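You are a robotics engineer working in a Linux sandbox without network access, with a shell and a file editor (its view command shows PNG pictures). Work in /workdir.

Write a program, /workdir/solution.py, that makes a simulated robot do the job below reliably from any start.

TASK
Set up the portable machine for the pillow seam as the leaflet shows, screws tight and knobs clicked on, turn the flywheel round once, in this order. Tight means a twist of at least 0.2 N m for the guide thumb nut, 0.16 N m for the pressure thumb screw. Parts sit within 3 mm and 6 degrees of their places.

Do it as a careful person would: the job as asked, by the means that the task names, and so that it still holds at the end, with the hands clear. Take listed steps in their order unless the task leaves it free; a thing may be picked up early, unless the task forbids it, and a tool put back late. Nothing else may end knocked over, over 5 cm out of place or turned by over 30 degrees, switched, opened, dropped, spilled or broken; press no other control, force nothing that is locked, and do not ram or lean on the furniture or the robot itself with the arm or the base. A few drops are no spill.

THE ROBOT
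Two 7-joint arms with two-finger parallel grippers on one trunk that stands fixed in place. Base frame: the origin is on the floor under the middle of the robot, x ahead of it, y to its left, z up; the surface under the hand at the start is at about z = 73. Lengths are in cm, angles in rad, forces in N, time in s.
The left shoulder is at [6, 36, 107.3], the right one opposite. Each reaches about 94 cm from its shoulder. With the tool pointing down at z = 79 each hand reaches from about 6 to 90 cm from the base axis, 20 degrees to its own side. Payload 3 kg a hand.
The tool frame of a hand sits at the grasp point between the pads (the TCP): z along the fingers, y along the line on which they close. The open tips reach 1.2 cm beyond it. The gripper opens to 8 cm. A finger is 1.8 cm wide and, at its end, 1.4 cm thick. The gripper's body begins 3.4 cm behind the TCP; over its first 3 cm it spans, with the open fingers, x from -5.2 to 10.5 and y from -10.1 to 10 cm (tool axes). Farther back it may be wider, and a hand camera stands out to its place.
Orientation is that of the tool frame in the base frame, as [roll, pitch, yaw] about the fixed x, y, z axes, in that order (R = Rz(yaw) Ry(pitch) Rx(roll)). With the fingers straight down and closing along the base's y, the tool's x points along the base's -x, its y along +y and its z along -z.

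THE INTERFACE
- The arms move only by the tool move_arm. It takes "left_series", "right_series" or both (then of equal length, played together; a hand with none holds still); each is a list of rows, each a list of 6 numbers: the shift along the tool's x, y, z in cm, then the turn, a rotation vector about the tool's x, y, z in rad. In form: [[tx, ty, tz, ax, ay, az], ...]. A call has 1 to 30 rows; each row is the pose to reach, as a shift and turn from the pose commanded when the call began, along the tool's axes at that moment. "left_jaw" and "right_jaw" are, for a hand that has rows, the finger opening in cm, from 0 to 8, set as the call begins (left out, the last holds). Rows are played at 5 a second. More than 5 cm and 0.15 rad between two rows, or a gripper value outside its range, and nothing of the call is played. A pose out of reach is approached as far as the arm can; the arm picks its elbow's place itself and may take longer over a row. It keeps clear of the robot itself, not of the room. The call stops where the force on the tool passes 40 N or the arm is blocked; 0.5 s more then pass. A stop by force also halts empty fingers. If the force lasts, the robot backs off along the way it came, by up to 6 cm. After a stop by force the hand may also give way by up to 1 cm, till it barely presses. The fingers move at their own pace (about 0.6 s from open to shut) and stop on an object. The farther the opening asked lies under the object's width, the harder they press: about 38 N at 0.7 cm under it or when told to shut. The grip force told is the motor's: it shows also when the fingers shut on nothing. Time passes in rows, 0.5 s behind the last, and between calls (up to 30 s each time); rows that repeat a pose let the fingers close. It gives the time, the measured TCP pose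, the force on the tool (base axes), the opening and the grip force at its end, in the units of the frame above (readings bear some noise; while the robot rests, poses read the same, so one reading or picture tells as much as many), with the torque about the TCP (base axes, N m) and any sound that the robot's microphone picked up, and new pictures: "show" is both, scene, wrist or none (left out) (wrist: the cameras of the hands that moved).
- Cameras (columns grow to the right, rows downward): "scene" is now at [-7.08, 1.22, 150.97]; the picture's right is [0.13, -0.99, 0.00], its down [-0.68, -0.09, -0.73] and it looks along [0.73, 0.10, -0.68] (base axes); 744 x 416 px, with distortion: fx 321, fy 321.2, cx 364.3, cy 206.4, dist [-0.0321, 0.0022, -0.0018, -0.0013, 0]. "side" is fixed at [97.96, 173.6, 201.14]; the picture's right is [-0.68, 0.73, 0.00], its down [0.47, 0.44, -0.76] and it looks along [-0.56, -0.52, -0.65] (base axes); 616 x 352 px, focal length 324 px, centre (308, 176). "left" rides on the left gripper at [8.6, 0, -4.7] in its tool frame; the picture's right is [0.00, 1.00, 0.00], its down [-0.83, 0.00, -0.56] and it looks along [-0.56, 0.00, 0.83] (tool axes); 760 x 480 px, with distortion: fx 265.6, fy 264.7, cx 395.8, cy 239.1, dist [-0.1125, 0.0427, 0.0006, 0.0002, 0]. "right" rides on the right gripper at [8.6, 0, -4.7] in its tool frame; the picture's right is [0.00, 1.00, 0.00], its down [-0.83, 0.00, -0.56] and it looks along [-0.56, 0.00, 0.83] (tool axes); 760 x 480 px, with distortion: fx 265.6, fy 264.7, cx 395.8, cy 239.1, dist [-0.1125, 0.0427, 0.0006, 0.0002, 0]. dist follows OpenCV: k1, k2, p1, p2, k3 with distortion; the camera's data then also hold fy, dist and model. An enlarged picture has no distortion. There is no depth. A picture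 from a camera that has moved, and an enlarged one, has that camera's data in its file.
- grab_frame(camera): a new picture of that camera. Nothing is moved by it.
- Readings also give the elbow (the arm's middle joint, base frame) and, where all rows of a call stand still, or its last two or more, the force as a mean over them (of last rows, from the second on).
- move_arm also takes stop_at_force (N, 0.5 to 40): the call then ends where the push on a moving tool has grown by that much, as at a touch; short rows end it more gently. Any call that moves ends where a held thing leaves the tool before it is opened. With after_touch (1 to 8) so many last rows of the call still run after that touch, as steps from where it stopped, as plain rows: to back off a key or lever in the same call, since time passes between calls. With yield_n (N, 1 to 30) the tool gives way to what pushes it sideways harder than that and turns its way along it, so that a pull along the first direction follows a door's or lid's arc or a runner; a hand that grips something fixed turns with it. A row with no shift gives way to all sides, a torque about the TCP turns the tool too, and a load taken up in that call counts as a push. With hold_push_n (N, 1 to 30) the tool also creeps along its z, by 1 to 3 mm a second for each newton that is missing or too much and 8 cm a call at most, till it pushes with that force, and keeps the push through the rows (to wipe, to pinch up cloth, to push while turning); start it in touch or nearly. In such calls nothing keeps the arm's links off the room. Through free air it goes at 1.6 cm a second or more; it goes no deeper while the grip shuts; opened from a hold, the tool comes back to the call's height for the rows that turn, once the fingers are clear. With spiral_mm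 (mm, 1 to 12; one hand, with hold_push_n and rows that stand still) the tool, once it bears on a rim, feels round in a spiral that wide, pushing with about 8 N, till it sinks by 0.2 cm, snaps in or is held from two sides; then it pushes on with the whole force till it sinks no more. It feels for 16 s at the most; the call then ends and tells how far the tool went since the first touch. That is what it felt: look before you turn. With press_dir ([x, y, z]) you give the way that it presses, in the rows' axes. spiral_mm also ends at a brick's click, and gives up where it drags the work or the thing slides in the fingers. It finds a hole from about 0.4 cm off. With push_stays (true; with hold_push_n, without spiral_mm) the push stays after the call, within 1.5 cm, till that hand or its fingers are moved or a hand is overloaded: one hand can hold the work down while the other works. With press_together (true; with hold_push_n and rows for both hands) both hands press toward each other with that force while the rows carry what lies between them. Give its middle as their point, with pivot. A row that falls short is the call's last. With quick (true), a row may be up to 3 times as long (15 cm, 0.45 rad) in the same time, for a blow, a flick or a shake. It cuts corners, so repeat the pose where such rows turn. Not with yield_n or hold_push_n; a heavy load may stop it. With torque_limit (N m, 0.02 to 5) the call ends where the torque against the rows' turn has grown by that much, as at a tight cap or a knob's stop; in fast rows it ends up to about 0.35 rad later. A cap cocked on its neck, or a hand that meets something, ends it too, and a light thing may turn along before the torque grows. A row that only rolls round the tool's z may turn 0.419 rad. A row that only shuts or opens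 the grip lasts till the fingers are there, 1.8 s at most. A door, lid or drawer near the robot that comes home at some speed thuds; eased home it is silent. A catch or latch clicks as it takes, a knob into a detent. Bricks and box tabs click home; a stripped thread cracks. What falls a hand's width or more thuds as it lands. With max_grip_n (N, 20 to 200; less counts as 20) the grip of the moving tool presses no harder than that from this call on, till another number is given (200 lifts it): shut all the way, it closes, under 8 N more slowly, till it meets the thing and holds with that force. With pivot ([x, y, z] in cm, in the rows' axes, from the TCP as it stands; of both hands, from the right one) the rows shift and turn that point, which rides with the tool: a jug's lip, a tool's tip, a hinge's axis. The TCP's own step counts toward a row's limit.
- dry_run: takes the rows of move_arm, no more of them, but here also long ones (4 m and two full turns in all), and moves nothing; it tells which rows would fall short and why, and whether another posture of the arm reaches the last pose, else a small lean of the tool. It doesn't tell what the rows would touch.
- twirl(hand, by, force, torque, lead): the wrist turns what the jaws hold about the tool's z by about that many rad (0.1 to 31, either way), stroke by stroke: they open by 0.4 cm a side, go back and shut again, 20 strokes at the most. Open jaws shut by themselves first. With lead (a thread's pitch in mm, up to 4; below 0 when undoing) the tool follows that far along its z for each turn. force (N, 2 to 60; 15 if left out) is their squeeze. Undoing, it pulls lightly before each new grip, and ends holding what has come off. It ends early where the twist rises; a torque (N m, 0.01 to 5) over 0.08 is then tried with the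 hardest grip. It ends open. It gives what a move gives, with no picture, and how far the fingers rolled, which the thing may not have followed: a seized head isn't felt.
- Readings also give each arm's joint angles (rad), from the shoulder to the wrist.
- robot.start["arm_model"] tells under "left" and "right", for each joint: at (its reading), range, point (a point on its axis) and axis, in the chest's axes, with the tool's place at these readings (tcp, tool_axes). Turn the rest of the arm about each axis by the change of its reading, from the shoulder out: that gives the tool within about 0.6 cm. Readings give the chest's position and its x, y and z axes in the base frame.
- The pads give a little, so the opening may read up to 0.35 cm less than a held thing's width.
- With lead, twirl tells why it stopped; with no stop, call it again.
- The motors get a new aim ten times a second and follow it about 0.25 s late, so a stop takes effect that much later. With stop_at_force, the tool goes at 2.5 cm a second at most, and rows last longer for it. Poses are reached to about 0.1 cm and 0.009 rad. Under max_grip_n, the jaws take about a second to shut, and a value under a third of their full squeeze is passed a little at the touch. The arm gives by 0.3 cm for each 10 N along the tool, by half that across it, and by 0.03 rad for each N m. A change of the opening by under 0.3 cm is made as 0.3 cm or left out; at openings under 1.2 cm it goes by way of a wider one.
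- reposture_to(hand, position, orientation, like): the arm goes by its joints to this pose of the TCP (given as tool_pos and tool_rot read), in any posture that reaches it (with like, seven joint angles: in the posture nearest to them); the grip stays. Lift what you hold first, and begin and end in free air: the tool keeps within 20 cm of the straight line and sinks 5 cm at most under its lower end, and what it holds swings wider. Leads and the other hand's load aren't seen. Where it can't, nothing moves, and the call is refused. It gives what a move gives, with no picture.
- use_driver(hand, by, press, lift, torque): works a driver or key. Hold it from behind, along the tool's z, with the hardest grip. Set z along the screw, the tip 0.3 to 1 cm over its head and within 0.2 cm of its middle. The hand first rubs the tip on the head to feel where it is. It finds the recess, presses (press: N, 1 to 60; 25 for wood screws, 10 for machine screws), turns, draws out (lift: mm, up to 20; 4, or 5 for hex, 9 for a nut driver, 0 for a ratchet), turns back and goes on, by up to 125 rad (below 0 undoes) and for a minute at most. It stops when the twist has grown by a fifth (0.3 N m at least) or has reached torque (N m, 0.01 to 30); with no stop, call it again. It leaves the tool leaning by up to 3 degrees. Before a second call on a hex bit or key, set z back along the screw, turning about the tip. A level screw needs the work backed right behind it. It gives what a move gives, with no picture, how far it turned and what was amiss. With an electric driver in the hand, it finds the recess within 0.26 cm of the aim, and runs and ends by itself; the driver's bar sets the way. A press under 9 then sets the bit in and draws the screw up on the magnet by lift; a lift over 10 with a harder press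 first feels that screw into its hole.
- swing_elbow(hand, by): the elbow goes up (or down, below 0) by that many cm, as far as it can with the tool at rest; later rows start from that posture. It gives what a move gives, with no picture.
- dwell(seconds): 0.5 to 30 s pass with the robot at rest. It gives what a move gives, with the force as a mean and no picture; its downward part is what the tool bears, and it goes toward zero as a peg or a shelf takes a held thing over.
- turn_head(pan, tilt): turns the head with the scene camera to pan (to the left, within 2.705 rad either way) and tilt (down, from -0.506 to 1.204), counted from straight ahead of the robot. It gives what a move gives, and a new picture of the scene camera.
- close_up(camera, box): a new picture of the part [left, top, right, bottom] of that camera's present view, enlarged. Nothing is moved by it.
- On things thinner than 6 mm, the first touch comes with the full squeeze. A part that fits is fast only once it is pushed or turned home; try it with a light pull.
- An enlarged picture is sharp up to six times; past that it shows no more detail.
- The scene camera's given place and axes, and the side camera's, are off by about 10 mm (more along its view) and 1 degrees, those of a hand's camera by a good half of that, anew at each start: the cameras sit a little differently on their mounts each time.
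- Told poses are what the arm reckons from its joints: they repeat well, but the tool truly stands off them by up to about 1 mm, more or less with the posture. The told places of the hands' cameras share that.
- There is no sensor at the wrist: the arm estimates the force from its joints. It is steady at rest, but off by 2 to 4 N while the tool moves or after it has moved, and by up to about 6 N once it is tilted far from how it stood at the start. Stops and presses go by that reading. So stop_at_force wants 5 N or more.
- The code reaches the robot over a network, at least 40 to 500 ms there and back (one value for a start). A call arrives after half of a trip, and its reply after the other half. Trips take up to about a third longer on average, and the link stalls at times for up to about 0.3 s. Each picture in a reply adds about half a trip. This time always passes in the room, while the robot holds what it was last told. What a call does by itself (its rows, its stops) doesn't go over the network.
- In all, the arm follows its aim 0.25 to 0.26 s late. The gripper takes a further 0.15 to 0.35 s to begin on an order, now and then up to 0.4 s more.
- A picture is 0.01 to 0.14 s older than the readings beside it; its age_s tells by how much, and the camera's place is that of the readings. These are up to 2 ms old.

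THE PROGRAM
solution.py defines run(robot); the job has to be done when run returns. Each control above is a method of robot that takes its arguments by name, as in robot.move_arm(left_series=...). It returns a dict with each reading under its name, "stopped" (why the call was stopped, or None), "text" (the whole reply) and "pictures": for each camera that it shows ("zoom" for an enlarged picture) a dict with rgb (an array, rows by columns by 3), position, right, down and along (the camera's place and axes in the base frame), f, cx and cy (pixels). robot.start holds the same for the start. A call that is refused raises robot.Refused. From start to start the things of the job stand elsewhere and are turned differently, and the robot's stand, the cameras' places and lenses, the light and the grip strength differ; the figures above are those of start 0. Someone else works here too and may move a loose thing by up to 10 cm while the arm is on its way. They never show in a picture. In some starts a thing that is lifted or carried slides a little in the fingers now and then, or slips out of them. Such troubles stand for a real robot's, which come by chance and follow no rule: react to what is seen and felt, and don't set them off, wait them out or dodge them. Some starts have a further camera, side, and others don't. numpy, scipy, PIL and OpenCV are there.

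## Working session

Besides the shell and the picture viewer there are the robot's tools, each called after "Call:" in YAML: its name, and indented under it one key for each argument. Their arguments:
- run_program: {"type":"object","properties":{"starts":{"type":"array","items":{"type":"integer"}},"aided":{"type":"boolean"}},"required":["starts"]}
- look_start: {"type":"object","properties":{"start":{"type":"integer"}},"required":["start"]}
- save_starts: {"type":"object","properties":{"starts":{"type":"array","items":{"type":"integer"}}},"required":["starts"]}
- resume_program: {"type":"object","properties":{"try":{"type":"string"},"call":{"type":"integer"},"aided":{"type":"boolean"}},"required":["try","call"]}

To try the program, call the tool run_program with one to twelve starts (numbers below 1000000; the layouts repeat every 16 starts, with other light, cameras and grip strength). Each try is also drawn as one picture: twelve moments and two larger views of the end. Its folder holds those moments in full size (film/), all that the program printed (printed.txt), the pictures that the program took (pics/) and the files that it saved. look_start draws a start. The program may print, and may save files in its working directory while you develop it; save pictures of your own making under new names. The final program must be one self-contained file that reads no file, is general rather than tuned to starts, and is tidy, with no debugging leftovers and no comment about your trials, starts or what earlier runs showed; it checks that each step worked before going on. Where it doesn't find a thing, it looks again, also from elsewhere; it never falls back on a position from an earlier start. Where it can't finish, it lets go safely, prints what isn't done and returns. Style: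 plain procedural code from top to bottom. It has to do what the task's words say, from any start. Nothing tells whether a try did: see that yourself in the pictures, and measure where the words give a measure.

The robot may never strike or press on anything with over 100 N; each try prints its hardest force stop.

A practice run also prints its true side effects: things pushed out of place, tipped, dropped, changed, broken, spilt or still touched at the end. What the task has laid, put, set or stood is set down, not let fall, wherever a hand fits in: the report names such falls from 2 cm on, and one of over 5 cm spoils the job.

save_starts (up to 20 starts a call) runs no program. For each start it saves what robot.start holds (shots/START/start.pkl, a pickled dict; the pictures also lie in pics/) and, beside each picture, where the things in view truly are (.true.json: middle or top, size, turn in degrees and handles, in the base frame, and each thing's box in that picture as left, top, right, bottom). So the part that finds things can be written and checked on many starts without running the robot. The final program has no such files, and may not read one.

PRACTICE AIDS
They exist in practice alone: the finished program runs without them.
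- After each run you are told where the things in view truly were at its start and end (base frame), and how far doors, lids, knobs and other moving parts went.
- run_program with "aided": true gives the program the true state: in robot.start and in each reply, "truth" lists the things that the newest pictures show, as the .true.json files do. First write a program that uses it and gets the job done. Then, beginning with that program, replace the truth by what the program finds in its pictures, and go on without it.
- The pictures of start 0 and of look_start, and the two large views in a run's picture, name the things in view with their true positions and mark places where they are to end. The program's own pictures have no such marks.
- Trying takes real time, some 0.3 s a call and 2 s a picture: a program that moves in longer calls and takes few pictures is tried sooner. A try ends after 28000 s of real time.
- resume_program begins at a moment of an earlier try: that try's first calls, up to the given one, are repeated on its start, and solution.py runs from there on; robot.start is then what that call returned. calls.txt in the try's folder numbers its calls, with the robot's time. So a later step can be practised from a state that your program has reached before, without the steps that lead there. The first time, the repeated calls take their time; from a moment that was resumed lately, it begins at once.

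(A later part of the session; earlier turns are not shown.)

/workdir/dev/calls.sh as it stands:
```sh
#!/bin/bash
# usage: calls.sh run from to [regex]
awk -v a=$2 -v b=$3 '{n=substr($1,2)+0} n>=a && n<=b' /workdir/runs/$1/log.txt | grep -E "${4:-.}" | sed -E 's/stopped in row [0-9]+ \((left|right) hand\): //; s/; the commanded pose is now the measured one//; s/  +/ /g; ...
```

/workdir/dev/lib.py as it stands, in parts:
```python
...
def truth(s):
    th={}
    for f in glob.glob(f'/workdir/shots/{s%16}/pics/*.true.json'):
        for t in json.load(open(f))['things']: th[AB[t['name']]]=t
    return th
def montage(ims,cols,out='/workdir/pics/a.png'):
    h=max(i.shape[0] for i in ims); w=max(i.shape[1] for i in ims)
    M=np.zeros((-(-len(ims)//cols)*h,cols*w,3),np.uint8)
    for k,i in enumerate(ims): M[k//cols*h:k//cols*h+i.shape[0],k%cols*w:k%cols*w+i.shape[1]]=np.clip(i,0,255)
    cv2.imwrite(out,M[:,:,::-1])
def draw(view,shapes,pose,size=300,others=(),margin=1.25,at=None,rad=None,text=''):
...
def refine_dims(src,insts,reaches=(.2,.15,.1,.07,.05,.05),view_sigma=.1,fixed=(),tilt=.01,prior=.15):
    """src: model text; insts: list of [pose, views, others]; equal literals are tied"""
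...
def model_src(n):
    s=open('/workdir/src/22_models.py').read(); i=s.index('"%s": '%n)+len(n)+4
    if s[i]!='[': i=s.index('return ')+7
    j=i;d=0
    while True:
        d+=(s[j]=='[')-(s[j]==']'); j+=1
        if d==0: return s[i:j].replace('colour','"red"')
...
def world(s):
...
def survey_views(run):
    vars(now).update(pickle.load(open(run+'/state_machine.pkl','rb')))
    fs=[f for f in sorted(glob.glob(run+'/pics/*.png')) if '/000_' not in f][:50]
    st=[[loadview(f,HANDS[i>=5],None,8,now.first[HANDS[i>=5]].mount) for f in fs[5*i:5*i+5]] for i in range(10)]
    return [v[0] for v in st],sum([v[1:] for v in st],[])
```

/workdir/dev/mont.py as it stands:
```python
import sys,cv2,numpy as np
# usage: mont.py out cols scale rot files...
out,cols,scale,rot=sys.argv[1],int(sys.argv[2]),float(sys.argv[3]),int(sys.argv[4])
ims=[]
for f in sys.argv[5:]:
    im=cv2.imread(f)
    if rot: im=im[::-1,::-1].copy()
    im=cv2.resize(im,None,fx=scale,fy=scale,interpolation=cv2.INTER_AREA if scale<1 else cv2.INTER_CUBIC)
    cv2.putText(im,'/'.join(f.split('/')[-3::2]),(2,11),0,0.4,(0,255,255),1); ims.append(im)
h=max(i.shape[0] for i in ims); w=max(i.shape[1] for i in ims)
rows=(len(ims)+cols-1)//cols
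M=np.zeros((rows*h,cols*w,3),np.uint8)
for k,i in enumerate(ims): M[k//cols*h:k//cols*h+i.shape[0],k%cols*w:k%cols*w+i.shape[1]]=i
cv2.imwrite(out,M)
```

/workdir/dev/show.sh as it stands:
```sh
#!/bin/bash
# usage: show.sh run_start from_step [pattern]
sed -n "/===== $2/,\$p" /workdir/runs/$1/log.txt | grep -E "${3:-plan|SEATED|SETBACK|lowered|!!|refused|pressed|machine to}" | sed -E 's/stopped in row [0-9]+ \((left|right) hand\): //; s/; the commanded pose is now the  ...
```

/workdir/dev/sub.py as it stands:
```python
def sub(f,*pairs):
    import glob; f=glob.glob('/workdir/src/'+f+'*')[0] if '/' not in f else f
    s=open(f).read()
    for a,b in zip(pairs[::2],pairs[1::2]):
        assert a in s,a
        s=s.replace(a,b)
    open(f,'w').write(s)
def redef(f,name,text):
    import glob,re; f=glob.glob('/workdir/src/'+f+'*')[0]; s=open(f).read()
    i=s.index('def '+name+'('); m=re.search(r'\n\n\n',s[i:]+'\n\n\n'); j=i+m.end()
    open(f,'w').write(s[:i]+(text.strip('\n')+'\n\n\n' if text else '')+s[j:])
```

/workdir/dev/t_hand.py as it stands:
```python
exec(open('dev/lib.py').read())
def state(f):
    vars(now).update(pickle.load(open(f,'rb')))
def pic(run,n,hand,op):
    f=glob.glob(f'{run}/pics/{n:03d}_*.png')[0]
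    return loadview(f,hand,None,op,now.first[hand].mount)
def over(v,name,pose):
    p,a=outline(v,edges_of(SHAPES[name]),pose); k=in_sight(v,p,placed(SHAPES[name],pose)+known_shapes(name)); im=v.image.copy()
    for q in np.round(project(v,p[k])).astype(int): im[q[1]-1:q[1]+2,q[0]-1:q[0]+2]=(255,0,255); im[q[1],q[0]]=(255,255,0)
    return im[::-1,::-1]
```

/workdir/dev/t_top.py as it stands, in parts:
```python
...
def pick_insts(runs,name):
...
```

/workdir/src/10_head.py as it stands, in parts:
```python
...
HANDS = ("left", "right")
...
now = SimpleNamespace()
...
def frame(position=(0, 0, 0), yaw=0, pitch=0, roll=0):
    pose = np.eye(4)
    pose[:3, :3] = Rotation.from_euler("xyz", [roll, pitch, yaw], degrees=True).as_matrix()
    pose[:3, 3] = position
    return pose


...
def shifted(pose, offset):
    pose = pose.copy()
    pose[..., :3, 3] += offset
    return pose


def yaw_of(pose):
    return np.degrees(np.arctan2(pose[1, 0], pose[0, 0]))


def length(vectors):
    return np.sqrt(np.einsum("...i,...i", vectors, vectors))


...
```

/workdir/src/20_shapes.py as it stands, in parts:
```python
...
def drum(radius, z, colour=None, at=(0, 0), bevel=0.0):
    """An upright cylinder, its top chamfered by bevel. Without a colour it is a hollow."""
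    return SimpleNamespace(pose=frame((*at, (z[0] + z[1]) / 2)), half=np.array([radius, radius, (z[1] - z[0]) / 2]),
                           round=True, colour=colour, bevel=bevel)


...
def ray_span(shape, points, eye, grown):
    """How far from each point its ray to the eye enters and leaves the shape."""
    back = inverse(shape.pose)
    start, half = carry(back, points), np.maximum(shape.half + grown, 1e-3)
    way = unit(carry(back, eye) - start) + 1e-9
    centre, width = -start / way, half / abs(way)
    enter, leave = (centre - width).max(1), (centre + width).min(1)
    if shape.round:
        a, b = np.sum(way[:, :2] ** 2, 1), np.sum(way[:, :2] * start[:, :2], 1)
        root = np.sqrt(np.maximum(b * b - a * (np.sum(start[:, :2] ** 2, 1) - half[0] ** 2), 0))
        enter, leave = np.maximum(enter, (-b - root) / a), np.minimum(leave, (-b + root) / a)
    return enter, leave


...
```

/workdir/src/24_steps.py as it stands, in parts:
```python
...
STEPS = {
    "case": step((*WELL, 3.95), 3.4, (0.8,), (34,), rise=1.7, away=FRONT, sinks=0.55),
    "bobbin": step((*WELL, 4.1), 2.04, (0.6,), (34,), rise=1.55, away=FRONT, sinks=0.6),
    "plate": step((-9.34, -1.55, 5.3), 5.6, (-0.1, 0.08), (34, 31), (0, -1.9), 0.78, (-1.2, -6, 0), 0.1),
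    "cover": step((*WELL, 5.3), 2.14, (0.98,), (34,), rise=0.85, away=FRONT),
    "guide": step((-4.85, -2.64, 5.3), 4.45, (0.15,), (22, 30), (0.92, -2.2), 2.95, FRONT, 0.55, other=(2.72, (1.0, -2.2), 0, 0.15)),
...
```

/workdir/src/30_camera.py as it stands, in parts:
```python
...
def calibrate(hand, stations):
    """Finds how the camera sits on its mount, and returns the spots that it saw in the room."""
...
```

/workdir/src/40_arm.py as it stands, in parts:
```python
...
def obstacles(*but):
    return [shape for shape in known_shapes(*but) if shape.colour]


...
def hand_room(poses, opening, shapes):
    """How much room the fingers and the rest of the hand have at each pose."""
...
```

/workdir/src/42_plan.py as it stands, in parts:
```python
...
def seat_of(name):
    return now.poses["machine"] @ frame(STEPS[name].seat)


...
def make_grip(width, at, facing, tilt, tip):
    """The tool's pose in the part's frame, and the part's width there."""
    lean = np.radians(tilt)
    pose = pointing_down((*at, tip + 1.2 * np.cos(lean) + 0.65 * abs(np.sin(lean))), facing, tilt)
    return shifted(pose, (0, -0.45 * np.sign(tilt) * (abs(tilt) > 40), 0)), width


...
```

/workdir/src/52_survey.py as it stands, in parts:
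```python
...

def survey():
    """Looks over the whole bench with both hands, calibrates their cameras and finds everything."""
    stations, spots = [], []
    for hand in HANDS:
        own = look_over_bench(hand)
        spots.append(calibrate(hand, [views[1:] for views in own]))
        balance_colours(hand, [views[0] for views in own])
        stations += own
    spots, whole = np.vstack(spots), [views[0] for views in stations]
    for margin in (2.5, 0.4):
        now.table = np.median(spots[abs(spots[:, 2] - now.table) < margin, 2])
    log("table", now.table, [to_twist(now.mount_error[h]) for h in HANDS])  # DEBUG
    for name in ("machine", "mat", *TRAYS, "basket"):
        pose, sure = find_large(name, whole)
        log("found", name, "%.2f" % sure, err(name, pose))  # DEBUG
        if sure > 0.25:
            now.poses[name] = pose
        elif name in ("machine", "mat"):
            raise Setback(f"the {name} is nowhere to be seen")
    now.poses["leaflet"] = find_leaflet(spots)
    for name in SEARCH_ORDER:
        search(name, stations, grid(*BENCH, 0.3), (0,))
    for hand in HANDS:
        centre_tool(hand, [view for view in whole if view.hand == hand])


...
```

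```bash
cd /workdir && dev/calls.sh 029_start96 800 826 'in hand|lowered|machine'; dev/calls.sh 029_start105 278 290;  ls runs/029_start96/k8[01]* runs/029_start105/k7[78]* | tr '\n' ' '; python3 dev/mont.py /tmp/m.png 2 0.8 0 $(ls runs/029_start96/k80[89]* runs/029_start105/k784*)
```

```text
[800 1631s] in hand 0.72 0.70 [-0.01 0.03 0.35] ERR [0.01 -0.17 -0.21] tilt 99/99
[804 1639s] in hand 0.86 0.86 [0.01 0.01 -0.16] ERR [0.31 -0.09 0.06] tilt 0/1
[804 1639s] machine 0.71 [0.01 0.03 0.17 0.01 0.01 -0.29] ERR [-0.16 -0.17 0.02] yaw -0.5
[806 1641s] in hand 0.74 0.68 [0. 0. -0.23] ERR [0.24 -0.11 0.14] tilt 1/2
[806 1641s] machine 0.80 [0.01 -0.01 0.01 0. 0.02 -0.1] ERR [-0.17 -0.18 0.03] yaw -0.6
[808 1644s] in hand 0.71 0.64 [-0. -0. 0.15] ERR [0.32 -0.08 0.1] tilt 0/2
[808 1644s] machine 0.80 [-0. 0. -0. 0.01 0.03 -0.] ERR [-0.16 -0.18 0.03] yaw -0.6
[813 1651s] lowered [0.03 -0.05 0.88] [0.2, -1.8, 1.7] ERR [0.25 -0.12 0.06] tilt 0/1
[815 1661s] lowered [0.23 -0.06 0.49] [-0.2, -2.4, 2.0] ERR [0.49 -0.2 0.17] tilt 1/7
[817 1663s] in hand 0.70 0.74 [0.03 0.02 -3.29] ERR [0.39 -0.14 0.11] tilt 3/6
[817 1663s] machine 0.80 [0.01 0.01 -0. 0.01 0.03 -0.02] ERR [-0.15 -0.18 0.02] yaw -0.6
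[822 1670s] lowered [0.26 -0.05 0.64] [2.0, -0.6, 2.1] ERR [0.47 -0.25 0.11] tilt 4/9
[824 1677s] lowered [0.24 -0.06 0.49] [-3.0, -0.4, 3.0] ERR [0.39 -0.27 0.16] tilt 3/9
[826 1678s] in hand 0.44 0.80 [0.27 -0.07 -8.92] ERR [-0.04 -0.16 -0.04] tilt 12/9
[826 1678s] machine 0.78 [0. 0. -0. 0.01 0.02 -0.04] ERR [-0.15 -0.18 0.02] yaw -0.7
[282 538s] stopped row 7 (left hand): the force on the tool changed [1.0, 0.8, -0.6] short by [0.02 -0.01 -2.01]
[282 538s] lowered [0.04 -0.06 1.86] [1.0, 0.8, -0.6] ERR [-0.13 -0.06 -0.12] tilt 0/0
[283 547s] stopped row 10 (left hand): the force on the tool passed [1.7, -0.2, 1.8] short by [0.03 0. 2.09]
[283 547s] pressed 8 [0.03 -0.04 0.36] [1.7, -0.2, 1.8] : the force on the tool pa [' [-0.04, -0.01, -0.06]', '1, the hardest at 40 N']
[284 548s] lowered [0.04 -0.04 -0.2] [1.3, -0.4, 1.4] ERR [-0.13 -0.06 -0.07] tilt 1/1
[289 556s] machine 0.83 [-0.02 0. -0.01 -0. -0. -0.08] ERR [-0.23 0.07 -0.14] yaw -0.4
[289 556s] SEATED guide 0.75 [0.07 0.13 -0.04 0.02 0.13 -2.54] true [-0.05 -0.06 -0.11] yaw -3 tilt 0
[289 556s] ===== nut
[290 560s] plan nut l(66,43) y-45 t28 m7.2 l(71,13) y-0 t28 m7.0 True
runs/029_start105/k770_211_pin.jpg runs/029_start105/k770_212_machine.jpg runs/029_start105/k772_213_pin.jpg runs/029_start105/k772_214_machine.jpg runs/029_start105/k772_215_machine.jpg runs/029_start105/k774_216_pin.jpg runs/029_start105/k774_217_machine.jpg runs/029_start105/k774_218_machine.jpg runs/029_start105/k774_219_machine.jpg runs/029_start105/k784_220_pin.jpg runs/029_start105/k784_221_machine.jpg runs/029_start105/k784_222_machine.jpg runs/029_start105/k784_223_machine.jpg runs/029_start105/k784_224_machine.jpg runs/029_start96/k800_246_pin.jpg runs/029_start96/k804_247_pin.jpg runs/029_start96/k804_248_machine.jpg runs/029_start96/k806_249_pin.jpg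 runs/029_start96/k806_250_machine.jpg runs/029_start96/k806_251_machine.jpg runs/029_start96/k808_252_pin.jpg runs/029_start96/k808_253_machine.jpg runs/029_start96/k808_254_machine.jpg runs/029_start96/k808_255_machine.jpg runs/029_start96/k817_256_pin.jpg runs/029_start96/k817_257_machine.jpg runs/029_start96/k817_258_machine.jpg runs/029_start96/k817_259_machine.jpg runs/029_start96/k817_260_machine.jpg 
```

View /workdir/runs/029_start96/k808_252_pin.jpg

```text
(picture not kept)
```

View /workdir/runs/029_start105/k784_220_pin.jpg

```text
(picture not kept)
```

```bash
cd /workdir && dev/calls.sh 029_start96 693 722 'seen|in hand|lowered|machine|grip'; dev/calls.sh 029_start96 787 800 'seen|grip'; dev/calls.sh 029_start105 755 775 'plan|seen|machine|grip'; grep centre runs/029_start{96,105}/log.txt
```

```text
[693 1451s] machine 0.49 [-0. 0.03 0.07 0. -0.01 0.35] ERR [-0.15 -0.19 0.22] yaw -0.1
[697 1462s] seen 0.82 [0.07 0.14 -0.1] ERR [-0.04 0.09 0.1] tilt 99/99
[699 1466s] seen 0.77 [0.04 -0.03 -0.07] ERR [0.01 0.06 0.03] tilt 99/99
[701 1469s] seen 0.69 [-0.03 0.03 0.04] ERR [-0.03 0.09 0.07] tilt 99/99
[705 1475s] gripped 2.27 2.36
[707 1477s] in hand 0.44 0.34 [-0.03 -0.08 2.14] ERR [-0.26 0.11 0.32] tilt 97/99
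[713 1492s] in hand 0.56 0.49 [0.03 -0. 1.51] ERR [-0.44 0.1 0.15] tilt 4/1
[713 1492s] machine 0.71 [-0.2 -0.13 0.09 -0. -0. 0.03] ERR [-0.26 0.01 0.31] yaw -0.1
[715 1494s] in hand 0.50 0.44 [0. -0. 0.49] ERR [-0.42 0.12 0.14] tilt 4/1
[715 1494s] machine 0.74 [-0.01 -0.01 -0.26 -0. 0.01 -0.06] ERR [-0.27 0.02 0.05] yaw -0.2
[717 1496s] in hand 0.51 0.41 [0.01 -0. 0.05] ERR [-0.42 0.13 0.19] tilt 4/1
[717 1496s] machine 0.74 [0.02 -0. -0.05 -0. 0. -0.05] ERR [-0.27 -0.01 0.] yaw -0.2
[720 1501s] lowered [0.09 -0.14 0.82] [-1.1, -0.8, 1.9] ERR [-0.35 -0.05 0.26] tilt 4/2
[790 1616s] seen 0.87 [-0.03 -0.02 -0.11] ERR [0.02 -0.2 0.06] tilt 99/99
[792 1620s] seen 0.90 [0.01 -0.01 -0.17] ERR [0.03 -0.21 -0.1] tilt 99/99
[794 1623s] seen 0.87 [0.01 0.01 -0.09] ERR [0.04 -0.2 -0.19] tilt 99/99
[798 1629s] gripped 2.3 2.36
[756 1740s] seen 0.82 [0.16 -0.2 -0.01] ERR [0.04 -0.19 0.16] tilt 99/99
[758 1745s] seen 0.72 [-0. 0. -0.] ERR [0.04 -0.18 0.16] tilt 99/99
[760 1748s] seen 0.45 [0. -0. -0.] ERR [0.03 -0.17 0.15] tilt 99/99
[764 1755s] gripped 2.28 2.36
[770 1768s] machine 0.81 [0.06 -0.21 -0.09 0. 0. 0.06] ERR [-0.03 -0.19 0.23] yaw -0.8
[772 1770s] machine 0.77 [0.02 0.02 -0.26 -0. 0.01 -0.09] ERR [-0.01 -0.2 -0.03] yaw -0.9
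[774 1773s] machine 0.73 [0.02 -0. -0.03 -0. -0. -0.05] ERR [-0.01 -0.22 -0.06] yaw -0.9
runs/029_start96/log.txt:[73 49s] centre left -0.16
runs/029_start96/log.txt:[73 49s] centre right 0.08
runs/029_start105/log.txt:[72 67s] centre left 0.01
runs/029_start105/log.txt:[72 67s] centre right 0.12
```

```bash
cd /workdir && dev/show.sh 029_start97 bobbin 'plan|seen|found' | head -12; dev/show.sh 029_start109 survey 'found|place' | head -45 | cut -c10-70 | tr '\n' ';'; python3 dev/mont.py /tmp/m.png 3 0.55 0 $(ls runs/029_start97/k*bobbin* | head -3)
```

```text
[122 200s] plan bobbin l(75,28) y75 t34 m5.7 l(64,8) y-20 t34 m2.8 True
[126 210s] seen 0.93 [-0.12 -0.03 0.06] ERR [-0.08 0.08 0.07] tilt 0/0
[128 214s] seen 0.00 [-0.01 -0.03 0.03] ERR [-0.09 0.06 0.1] tilt 0/0
[146 235s] found bobbin 0.95 ERR [0.05 0.1 -0.07] tilt 0/0
[146 235s] plan bobbin l(75,28) y75 t34 m5.6 l(64,8) y-20 t34 m2.8 True
[149 243s] seen 0.90 [-0.11 -0.01 0.13] ERR [-0.06 0.1 0.05] tilt 0/0
[151 248s] seen 0.00 [-0.01 -0.04 0.04] ERR [-0.07 0.06 0.1] tilt 0/0
[169 267s] found bobbin 0.92 ERR [-0. 0.11 0.17] tilt 0/0
[169 267s] plan bobbin l(75,28) y75 t34 m5.8 l(64,8) y-20 t34 m2.8 True
[172 275s] seen 0.88 [-0.08 -0.09 -0.04] ERR [-0.08 0.02 0.12] tilt 0/0
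[174 280s] seen 0.00 [0. 0.01 -0.01] ERR [-0.08 0.03 0.11] tilt 0/0
[192 301s] found bobbin 0.91 ERR [0.02 0.11 0.14] tilt 0/0
found machine 0.50 ERR [0.04 0.02 1.08] yaw -0.5;found mat 0.43 ;found wide tray 0.65 ;found narrow tray 0.57 ;found basket 0.44 ;found extension 0.86 ERR [0.06 -0.01 0.04] tilt 0/0;found spool 0.94 ERR [-0.08 0.13 -0.04] tilt 0/0;found cap 0.97 ERR [0.11 0.03 -0.12] tilt 13/0;found width knob 0.83 ERR [-0.09 0.09 0.04] tilt 0/0;found tension knob 0.89 ERR [-0.04 0.1 0.07] tilt 0/0;found felt 0.00 ;found spare bobbin 0.55 ERR [1.57 1.15 1.27] tilt 0/0;found case 0.85 ERR [0.09 -0.03 0.03] tilt 0/0;found cover 0.82 ERR [0.05 0.01 -0.06] tilt 0/0;found plate 0.87 ERR [0.09 -0.02 0.11] tilt 0/0;found guide 0.49 ERR [-0.87 1.06 -0.27] tilt 19/0;found bobbin 0.58 ERR [36.44 -33.4 0.38] tilt 0/0;found pin 0.63 ERR [40.96 20.82 -0.74] tilt 99/99;found nut 0.86 ERR [0.07 -0.02 0.08] tilt 0/0;found screw 0.54 ERR [11. 13.62 1.49] tilt 25/0;place [64. -1.] -90 -807.8 ['case', 'bobbin', 'cover', 'nut',;place [60. -1.] -90 -808.0 ['case', 'bobbin', 'cover', 'nut',;place [62. -2.] -100 -807.0 ['case', 'bobbin', 'cover', 'nut';place [60. -2.] -110 -806.5 ['case', 'bobbin', 'cover', 'nut';place [62. -4.] -90 -808.3 ['case', 'bobbin', 'cover', 'nut',;place [58. -2.] -100 -808.0 ['case', 'bobbin', 'cover', 'nut';place [62. -2.] -80 -808.5 ['case', 'bobbin', 'cover', 'nut',;place [66. -2.] -100 -806.7 ['case', 'bobbin', 'cover', 'nut';place [56. -1.] -90 -906.3 ['case', 'bobbin', 'cover', 'nut',;place [64. -2.] -110 -806.6 ['case', 'bobbin', 'cover', 'nut';place [58. -4.] -90 -808.7 ['case', 'bobbin', 'cover', 'nut',;place [68. -1.] -90 -807.0 ['case', 'bobbin', 'cover', 'nut',;place [58. -5.] -110 -810.7 ['case', 'bobbin', 'cover', 'nut';place [66. -4.] -90 -807.1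 ['case', 'bobbin', 'cover', 'nut',;place [56. -2.] -110 -807.0 ['case', 'bobbin', 'cover', 'nut';place [60. -5.] -100 -811.1 ['case', 'bobbin', 'cover', 'nut';place [58. -2.] -80 -808.0 ['case', 'bobbin', 'cover', 'nut',;place [56. -5.] -100 -910.0 ['case', 'bobbin', 'cover', 'nut';place [64. -5.] -80 -808.3 ['case', 'bobbin', 'cover', 'nut',;place [62. -5.] -110 -806.6 ['case', 'bobbin', 'cover', 'nut';place [60. -5.] -80 -808.0 ['case', 'bobbin', 'cover', 'nut',;place [64. -5.] -100 -806.8 ['case', 'bobbin', 'cover', 'nut';place [60. -2.] -70 -906.0 ['case', 'bobbin', 'cover', 'nut',;place [66. -2.] -80 -807.8 ['case', 'bobbin', 'cover', 'nut',;place [76. 15.] -100 -711.0 ['case', 'bobbin', 'cover', 'nut';
```

```bash
cd /workdir && grep table runs/029_start109/log.txt; cat > /tmp/w.py <<'E'
exec(open('dev/lib.py').read())
wide,tiles=survey_views('runs/029_start109'); print({n:(np.round(p[:3,3],1).tolist(),round(yaw_of(p))) for n,p in now.poses.items() if n not in STEPS})
S=np.vstack([calibrate(h,[tiles[4*i+20*k:4*i+4+20*k] for i in range(5)]) for k,h in enumerate(HANDS)])
print(np.histogram(S[:,2],np.arange(71,76,.2))[0])
E
python3 /tmp/w.py; python3 dev/mont.py /tmp/m.png 3 0.55 0 $(ls runs/029_start97/k*bobbin* | head -2) $(ls runs/029_start109/pics/*left.png | sed -n 2p)
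```

```text
[72 76s] table 74.33358493992833 [array([ 0.42,  0.11,  0.25,  0.01,  0.01, -0.  ]), array([ 0.21, -0.05,  0.67,  0.  , -0.  , -0.  ])]
{'machine': ([53.3, -4.9, 74.1], 128), 'mat': ([56.7, 7.2, 74.3], 0), 'wide tray': ([53.1, 28.2, 74.1], 0), 'narrow tray': ([53.0, -37.0, 74.2], 0), 'basket': ([71.1, 51.1, 74.2], -1), 'leaflet': ([81.0, -28.0, 74.3], -9)}
[ 0  0  2  1  1  0  0  3  1 22 97  8  6 30 15 38 51 41 71 50 50 15 16 24]
```

View /tmp/m.png

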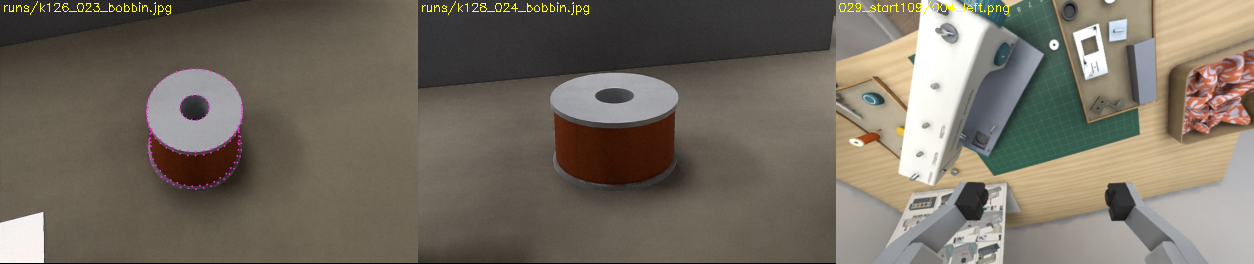

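```bash
cd /workdir && cat dev/t_top.py; cat > /tmp/e.py <<'E'
exec(open('dev/sub.py').read())
sub('20','''    enter, leave = (centre - width).max(1), (centre + width).min(1)
''','''    enter, leave = (centre - width).max(1), np.minimum((centre + width).min(1), length(eye - points))
''')
sub('52','''    for margin in (2.5, 0.4):
        now.table = np.median(spots[abs(spots[:, 2] - now.table) < margin, 2])
''','''    now.table = lowest_level(spots[abs(spots[:, 2] - now.table) < 2.5, 2])
''','''def survey():''','''def lowest_level(heights):
    """The lowest height that many spots share."""
    company = np.sum(abs(heights[:, None] - heights) < 0.15, 1)
    lowest = heights[company > 0.3 * company.max()].min()
    return np.median(heights[abs(heights - lowest) < 0.4])


def survey():''')
E
python3 /tmp/e.py
```

```text
exec(open('dev/t_hand.py').read())
def zooms(R):
    """(call, step, hand, file) of each enlarged picture"""
    calls=[int(l.split()[0]) for l in open(R+'/calls.txt') if 'close_up' in l]; fs=sorted(glob.glob(R+'/pics/*zoom.png'),key=lambda f:int(os.path.basename(f).split('_')[0]))
    plans=[(int(m[1]),m[2],'left' if m[3]=='l' else 'right') for l in open(R+'/log.txt') for m in [re.match(r'\[(\d+) \S+ plan (.*?) ([lr])\(',l)] if m]
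    return [(c,*[p for p in plans if p[0]<c][-1][1:],f) for c,f in zip(calls[-len(fs):],fs) if c>plans[0][0]]
def insts_of(runs,steps,keep=lambda p:22<p[2]<45 and abs(p[1]+4)<11 and -22<p[0]<28):
    I=[]
    for R in runs:
        Z=zooms(R)
        for st in steps:
            f=f'{R}/state_{st.replace(" ","")}.pkl'
            if not os.path.exists(f): continue
            state(f); M=now.poses['machine']; V=[]
            for c,s,h,f in Z:
                if s==st:
                    v=loadview(f,h,None,STEPS[st].width,now.first[h].mount); v.told=v.told@now.mount_error[h]
                    if keep(carry(inverse(M),v.told[:3,3])): V.append(v)
            if V: I.append([M.copy(),V[:3],known_shapes('machine')])
    now.mount_error={h:np.eye(4) for h in HANDS}
    return I
def pick_insts(runs,name):
    I=[]
    for R in runs:
        f=f'{R}/state_{name.replace(" ","")}.pkl'
        if not os.path.exists(f): continue
        state(f); V=[]
        for c,s,h,f in zooms(R):
            if s==name: v=loadview(f,h,None,STEPS[name].width+1.5,now.first[h].mount); v.told=v.told@now.mount_error[h]; V.append(v)
        now.mount_error={h:np.eye(4) for h in HANDS}
        if len(V)>2: I.append([fit_resting(name,now.poses[name],V[:3])[0],V[:3],known_shapes(name)])
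    return I
```

```bash
cd /workdir && cat > /tmp/w.py <<'E'
exec(open('dev/t_top.py').read())
ims=[]
for n,runs,src in (('cap',['028_start8'],'[drum(1.46, (0, 1.3), "yellow", bevel=0.15)]'),('screw',['028_start8','029_start96','029_start105'],None),('pin',['028_start8','029_start96','029_start105'],None),('case',['029_start96','029_start105','029_start97'],None)):
    I=pick_insts(['runs/'+r for r in runs],n); src=src or model_src(n)
    t,off,q=refine_dims(src,I,view_sigma=.04); print(n,src,'\n ->',t,q)
    ims+=[draw(v,eval(t),shifted(I[0][0],off[k]),250) for k,v in enumerate(I[0][1])]
montage(ims,6,'/tmp/m.png')
E
python3 /tmp/w.py; grep -h '"size"' -A3 shots/3/pics/*right.true.json | head -0; python3 - <<'E'
exec(open('/workdir/dev/lib.py').read())
print({n:t['size'] for n,t in truth(3).items()})
E
```

```text
cap [drum(1.46, (0, 1.3), "yellow", bevel=0.15)] 
 -> [drum(1.47, (0, 1.31), "yellow", bevel=0.15)] 0.78948796
screw [drum(1.31, (0.22, 1.7), "steel", bevel=0.22), drum(0.75, (0, 0.22), "steel")] 
 -> [drum(1.33, (0.24, 1.79), "steel", bevel=0.24), drum(0.75, (0, 0.24), "steel")] 0.8364656
pin [drum(1.18, (0, 1.2), "white", bevel=0.05), drum(0.3, (1.2, 6.9), "white", bevel=0.2), drum(0.42, (0, 0.9))] 
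 -> [drum(1.15, (0, 1.12), "white", bevel=0.14), drum(0.30, (1.12, 6.89), "white", bevel=0.13), drum(0.39, (0, 0.90))] 0.8400009
case [drum(1.7, (0, 1.35), "black"), drum(1.1, (0.2, 1.1)), drum(1.25, (1.1, 1.35))] 
 -> [drum(1.69, (0, 1.26), "black"), drum(1.10, (0.11, 1.10)), drum(1.25, (1.10, 1.26))] 0.7547901
{'machine': [35.8, 14.0, 22.4], 'case': [3.4, 3.4, 1.4], 'bobbin': [2.0, 2.0, 1.2], 'plate': [5.6, 10.6, 0.5], 'cover': [3.9, 3.9, 1.6], 'guide': [6.3, 7.2, 1.2], 'extension': [4.3, 14.0, 3.8], 'felt': [3.2, 3.0, 0.4], 'spool': [2.6, 2.5, 4.4], 'spare bobbin': [2.0, 2.0, 1.2], 'nut': [2.6, 2.6, 1.4], 'screw': [2.6, 2.6, 1.7], 'tension knob': [3.2, 3.2, 1.6], 'width knob': [3.2, 3.2, 1.6], 'pin': [2.4, 2.4, 6.9], 'cap': [3.0, 3.0, 1.3]}
```

View /tmp/m.png

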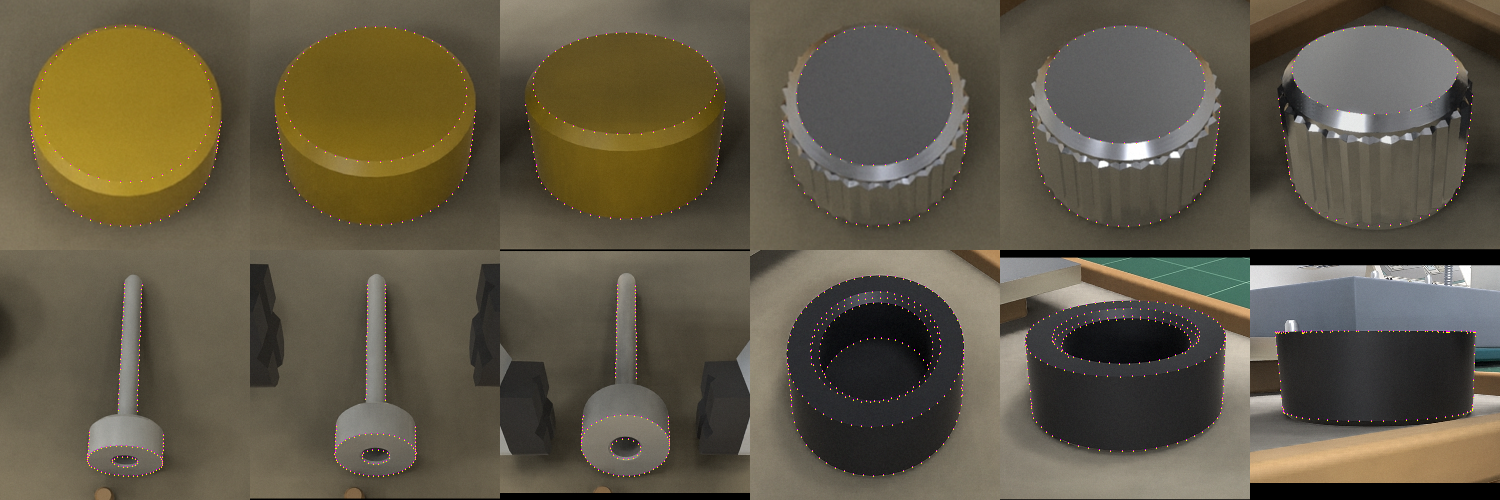

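```bash
cd /workdir && cat > /tmp/w.py <<'E'
exec(open('dev/lib.py').read())
world(8); now.poses['machine']=frame((66,4,73),-90)
for n in list(STEPS)[:5]: now.poses[n]=seat_of(n)
for tilt,tip in ((31,-.05),(25,-.2),(22,-.3),(19,-.3),(16,-.3)):
    Y=range(-30,50,5); T=np.array([seat_of('nut')@make_grip(0,(0,0),90+y,tilt,tip)[0] for y in Y])
    f,b=hand_room(T,3.3,obstacles('nut')); print(tilt,' '.join('%d:%.1f/%.1f'%x for x in zip(Y,f,b)))
E
python3 /tmp/w.py; grep -E "stroke |  F " runs/029_start105/log.txt | tail -12 | cut -c1-120; grep "fingers rolled" runs/029_start{96,105}/log.txt | sed -E 's/  +/ /g' | cut -c1-420 | tail -2
```

```text
31 -30:0.6/-0.7 -25:0.6/-0.3 -20:0.6/0.4 -15:0.6/1.2 -10:0.6/1.3 -5:0.6/1.5 0:0.6/1.6 5:0.6/1.5 10:0.6/1.3 15:0.6/1.2 20:0.6/1.1 25:0.6/0.9 30:0.6/0.3 35:0.6/-0.4 40:0.6/-0.9 45:0.6/-1.4
25 -30:0.4/-0.7 -25:0.4/-0.5 -20:0.4/0.0 -15:0.4/0.8 -10:0.4/0.9 -5:0.4/1.1 0:0.4/1.3 5:0.4/1.1 10:0.4/0.9 15:0.4/0.8 20:0.4/0.7 25:0.4/0.5 30:0.4/-0.4 35:0.4/-0.8 40:0.4/-1.5 45:0.4/-2.1
22 -30:0.4/-0.2 -25:0.4/-0.4 -20:0.4/-0.2 -15:0.4/0.5 -10:0.4/0.6 -5:0.4/0.8 0:0.4/1.0 5:0.4/0.8 10:0.4/0.6 15:0.4/0.5 20:0.4/0.4 25:0.4/0.1 30:0.4/-0.4 35:0.4/-1.2 40:0.4/-1.7 45:0.4/-2.4
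19 -30:0.4/-0.4 -25:0.4/-0.6 -20:0.4/-0.3 -15:0.4/0.4 -10:0.4/0.5 -5:0.4/0.6 0:0.4/0.7 5:0.4/0.6 10:0.4/0.5 15:0.4/0.4 20:0.4/0.3 25:0.4/-0.3 30:0.4/-0.8 35:0.4/-1.5 40:0.4/-2.1 45:0.4/-2.5
16 -30:0.4/-0.5 -25:0.4/-0.2 -20:0.4/-0.1 -15:0.4/-0.0 -10:0.4/0.1 -5:0.4/0.3 0:0.4/0.4 5:0.4/0.3 10:0.4/0.1 15:0.4/-0.0 20:0.4/-0.1 25:0.4/-0.5 30:0.4/-1.2 35:0.4/-1.7 40:0.4/-2.5 45:0.4/-2.5
[485 1045s]   F [-5.8, 6.1, 1.9]
[486 1048s] stroke 0.02 [0.6, 1.5, 0.9] [-0.02 -0.06 -0.6 ] yaw 24 tilt 0 [76.5, 9.5, 84.2] -90.0
[489 1056s]   F [-0.1, 9.1, 1.0]
[490 1059s] stroke 0.28 [2.1, -0.1, 1.1] [-0.02 -0.06 -0.6 ] yaw 23 tilt 0 [76.5, 9.5, 84.2] -90.0
[493 1067s]   F [-11.2, 9.2, 5.2]
[494 1070s] stroke 0.09 [-0.9, 0.7, 1.5] [ 0.07 -0.12 -0.6 ] yaw 24 tilt 0 [76.5, 9.5, 84.2] -91.0
[497 1078s]   F [2.0, 9.0, -2.6]
[498 1080s] stroke 0.12 [0.6, 0.6, 0.9] [-0.04 -0.02 -0.6 ] yaw 15 tilt 0 [76.5, 9.4, 84.2] -91.0
[501 1088s]   F [-1.9, 7.5, 4.0]
[502 1091s] stroke 0.22 [1.0, 0.8, 0.4] [-0.04 -0.02 -0.6 ] yaw 15 tilt 0 [76.5, 9.4, 84.2] -91.0
[505 1100s]   F [2.8, 10.0, -4.5]
[506 1103s] stroke 0.25 [-0.9, 1.5, 1.5] [-0.03 -0.12 -0.6 ] yaw 14 tilt 0 [76.6, 9.4, 84.2] -91.0
runs/029_start105/log.txt:[712 1627s] ['stops so far: 1, the hardest at 40 N', 'fingers rolled: 15.708', 'strokes: 6'] [-0.24, 0.26, -0.02] [ 0.05 0.1 -0.9 ] yaw 98 tilt 0
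runs/029_start105/log.txt:[713 1653s] ['stops so far: 1, the hardest at 40 N', 'fingers rolled: 2.356', 'strokes: 3', 'stopped: the twist at the wrist rose to the torque asked for'] [-0.05, 0.26, 0.06] [ 0.05 0.1 -0.9 ] yaw -61 tilt 0
```

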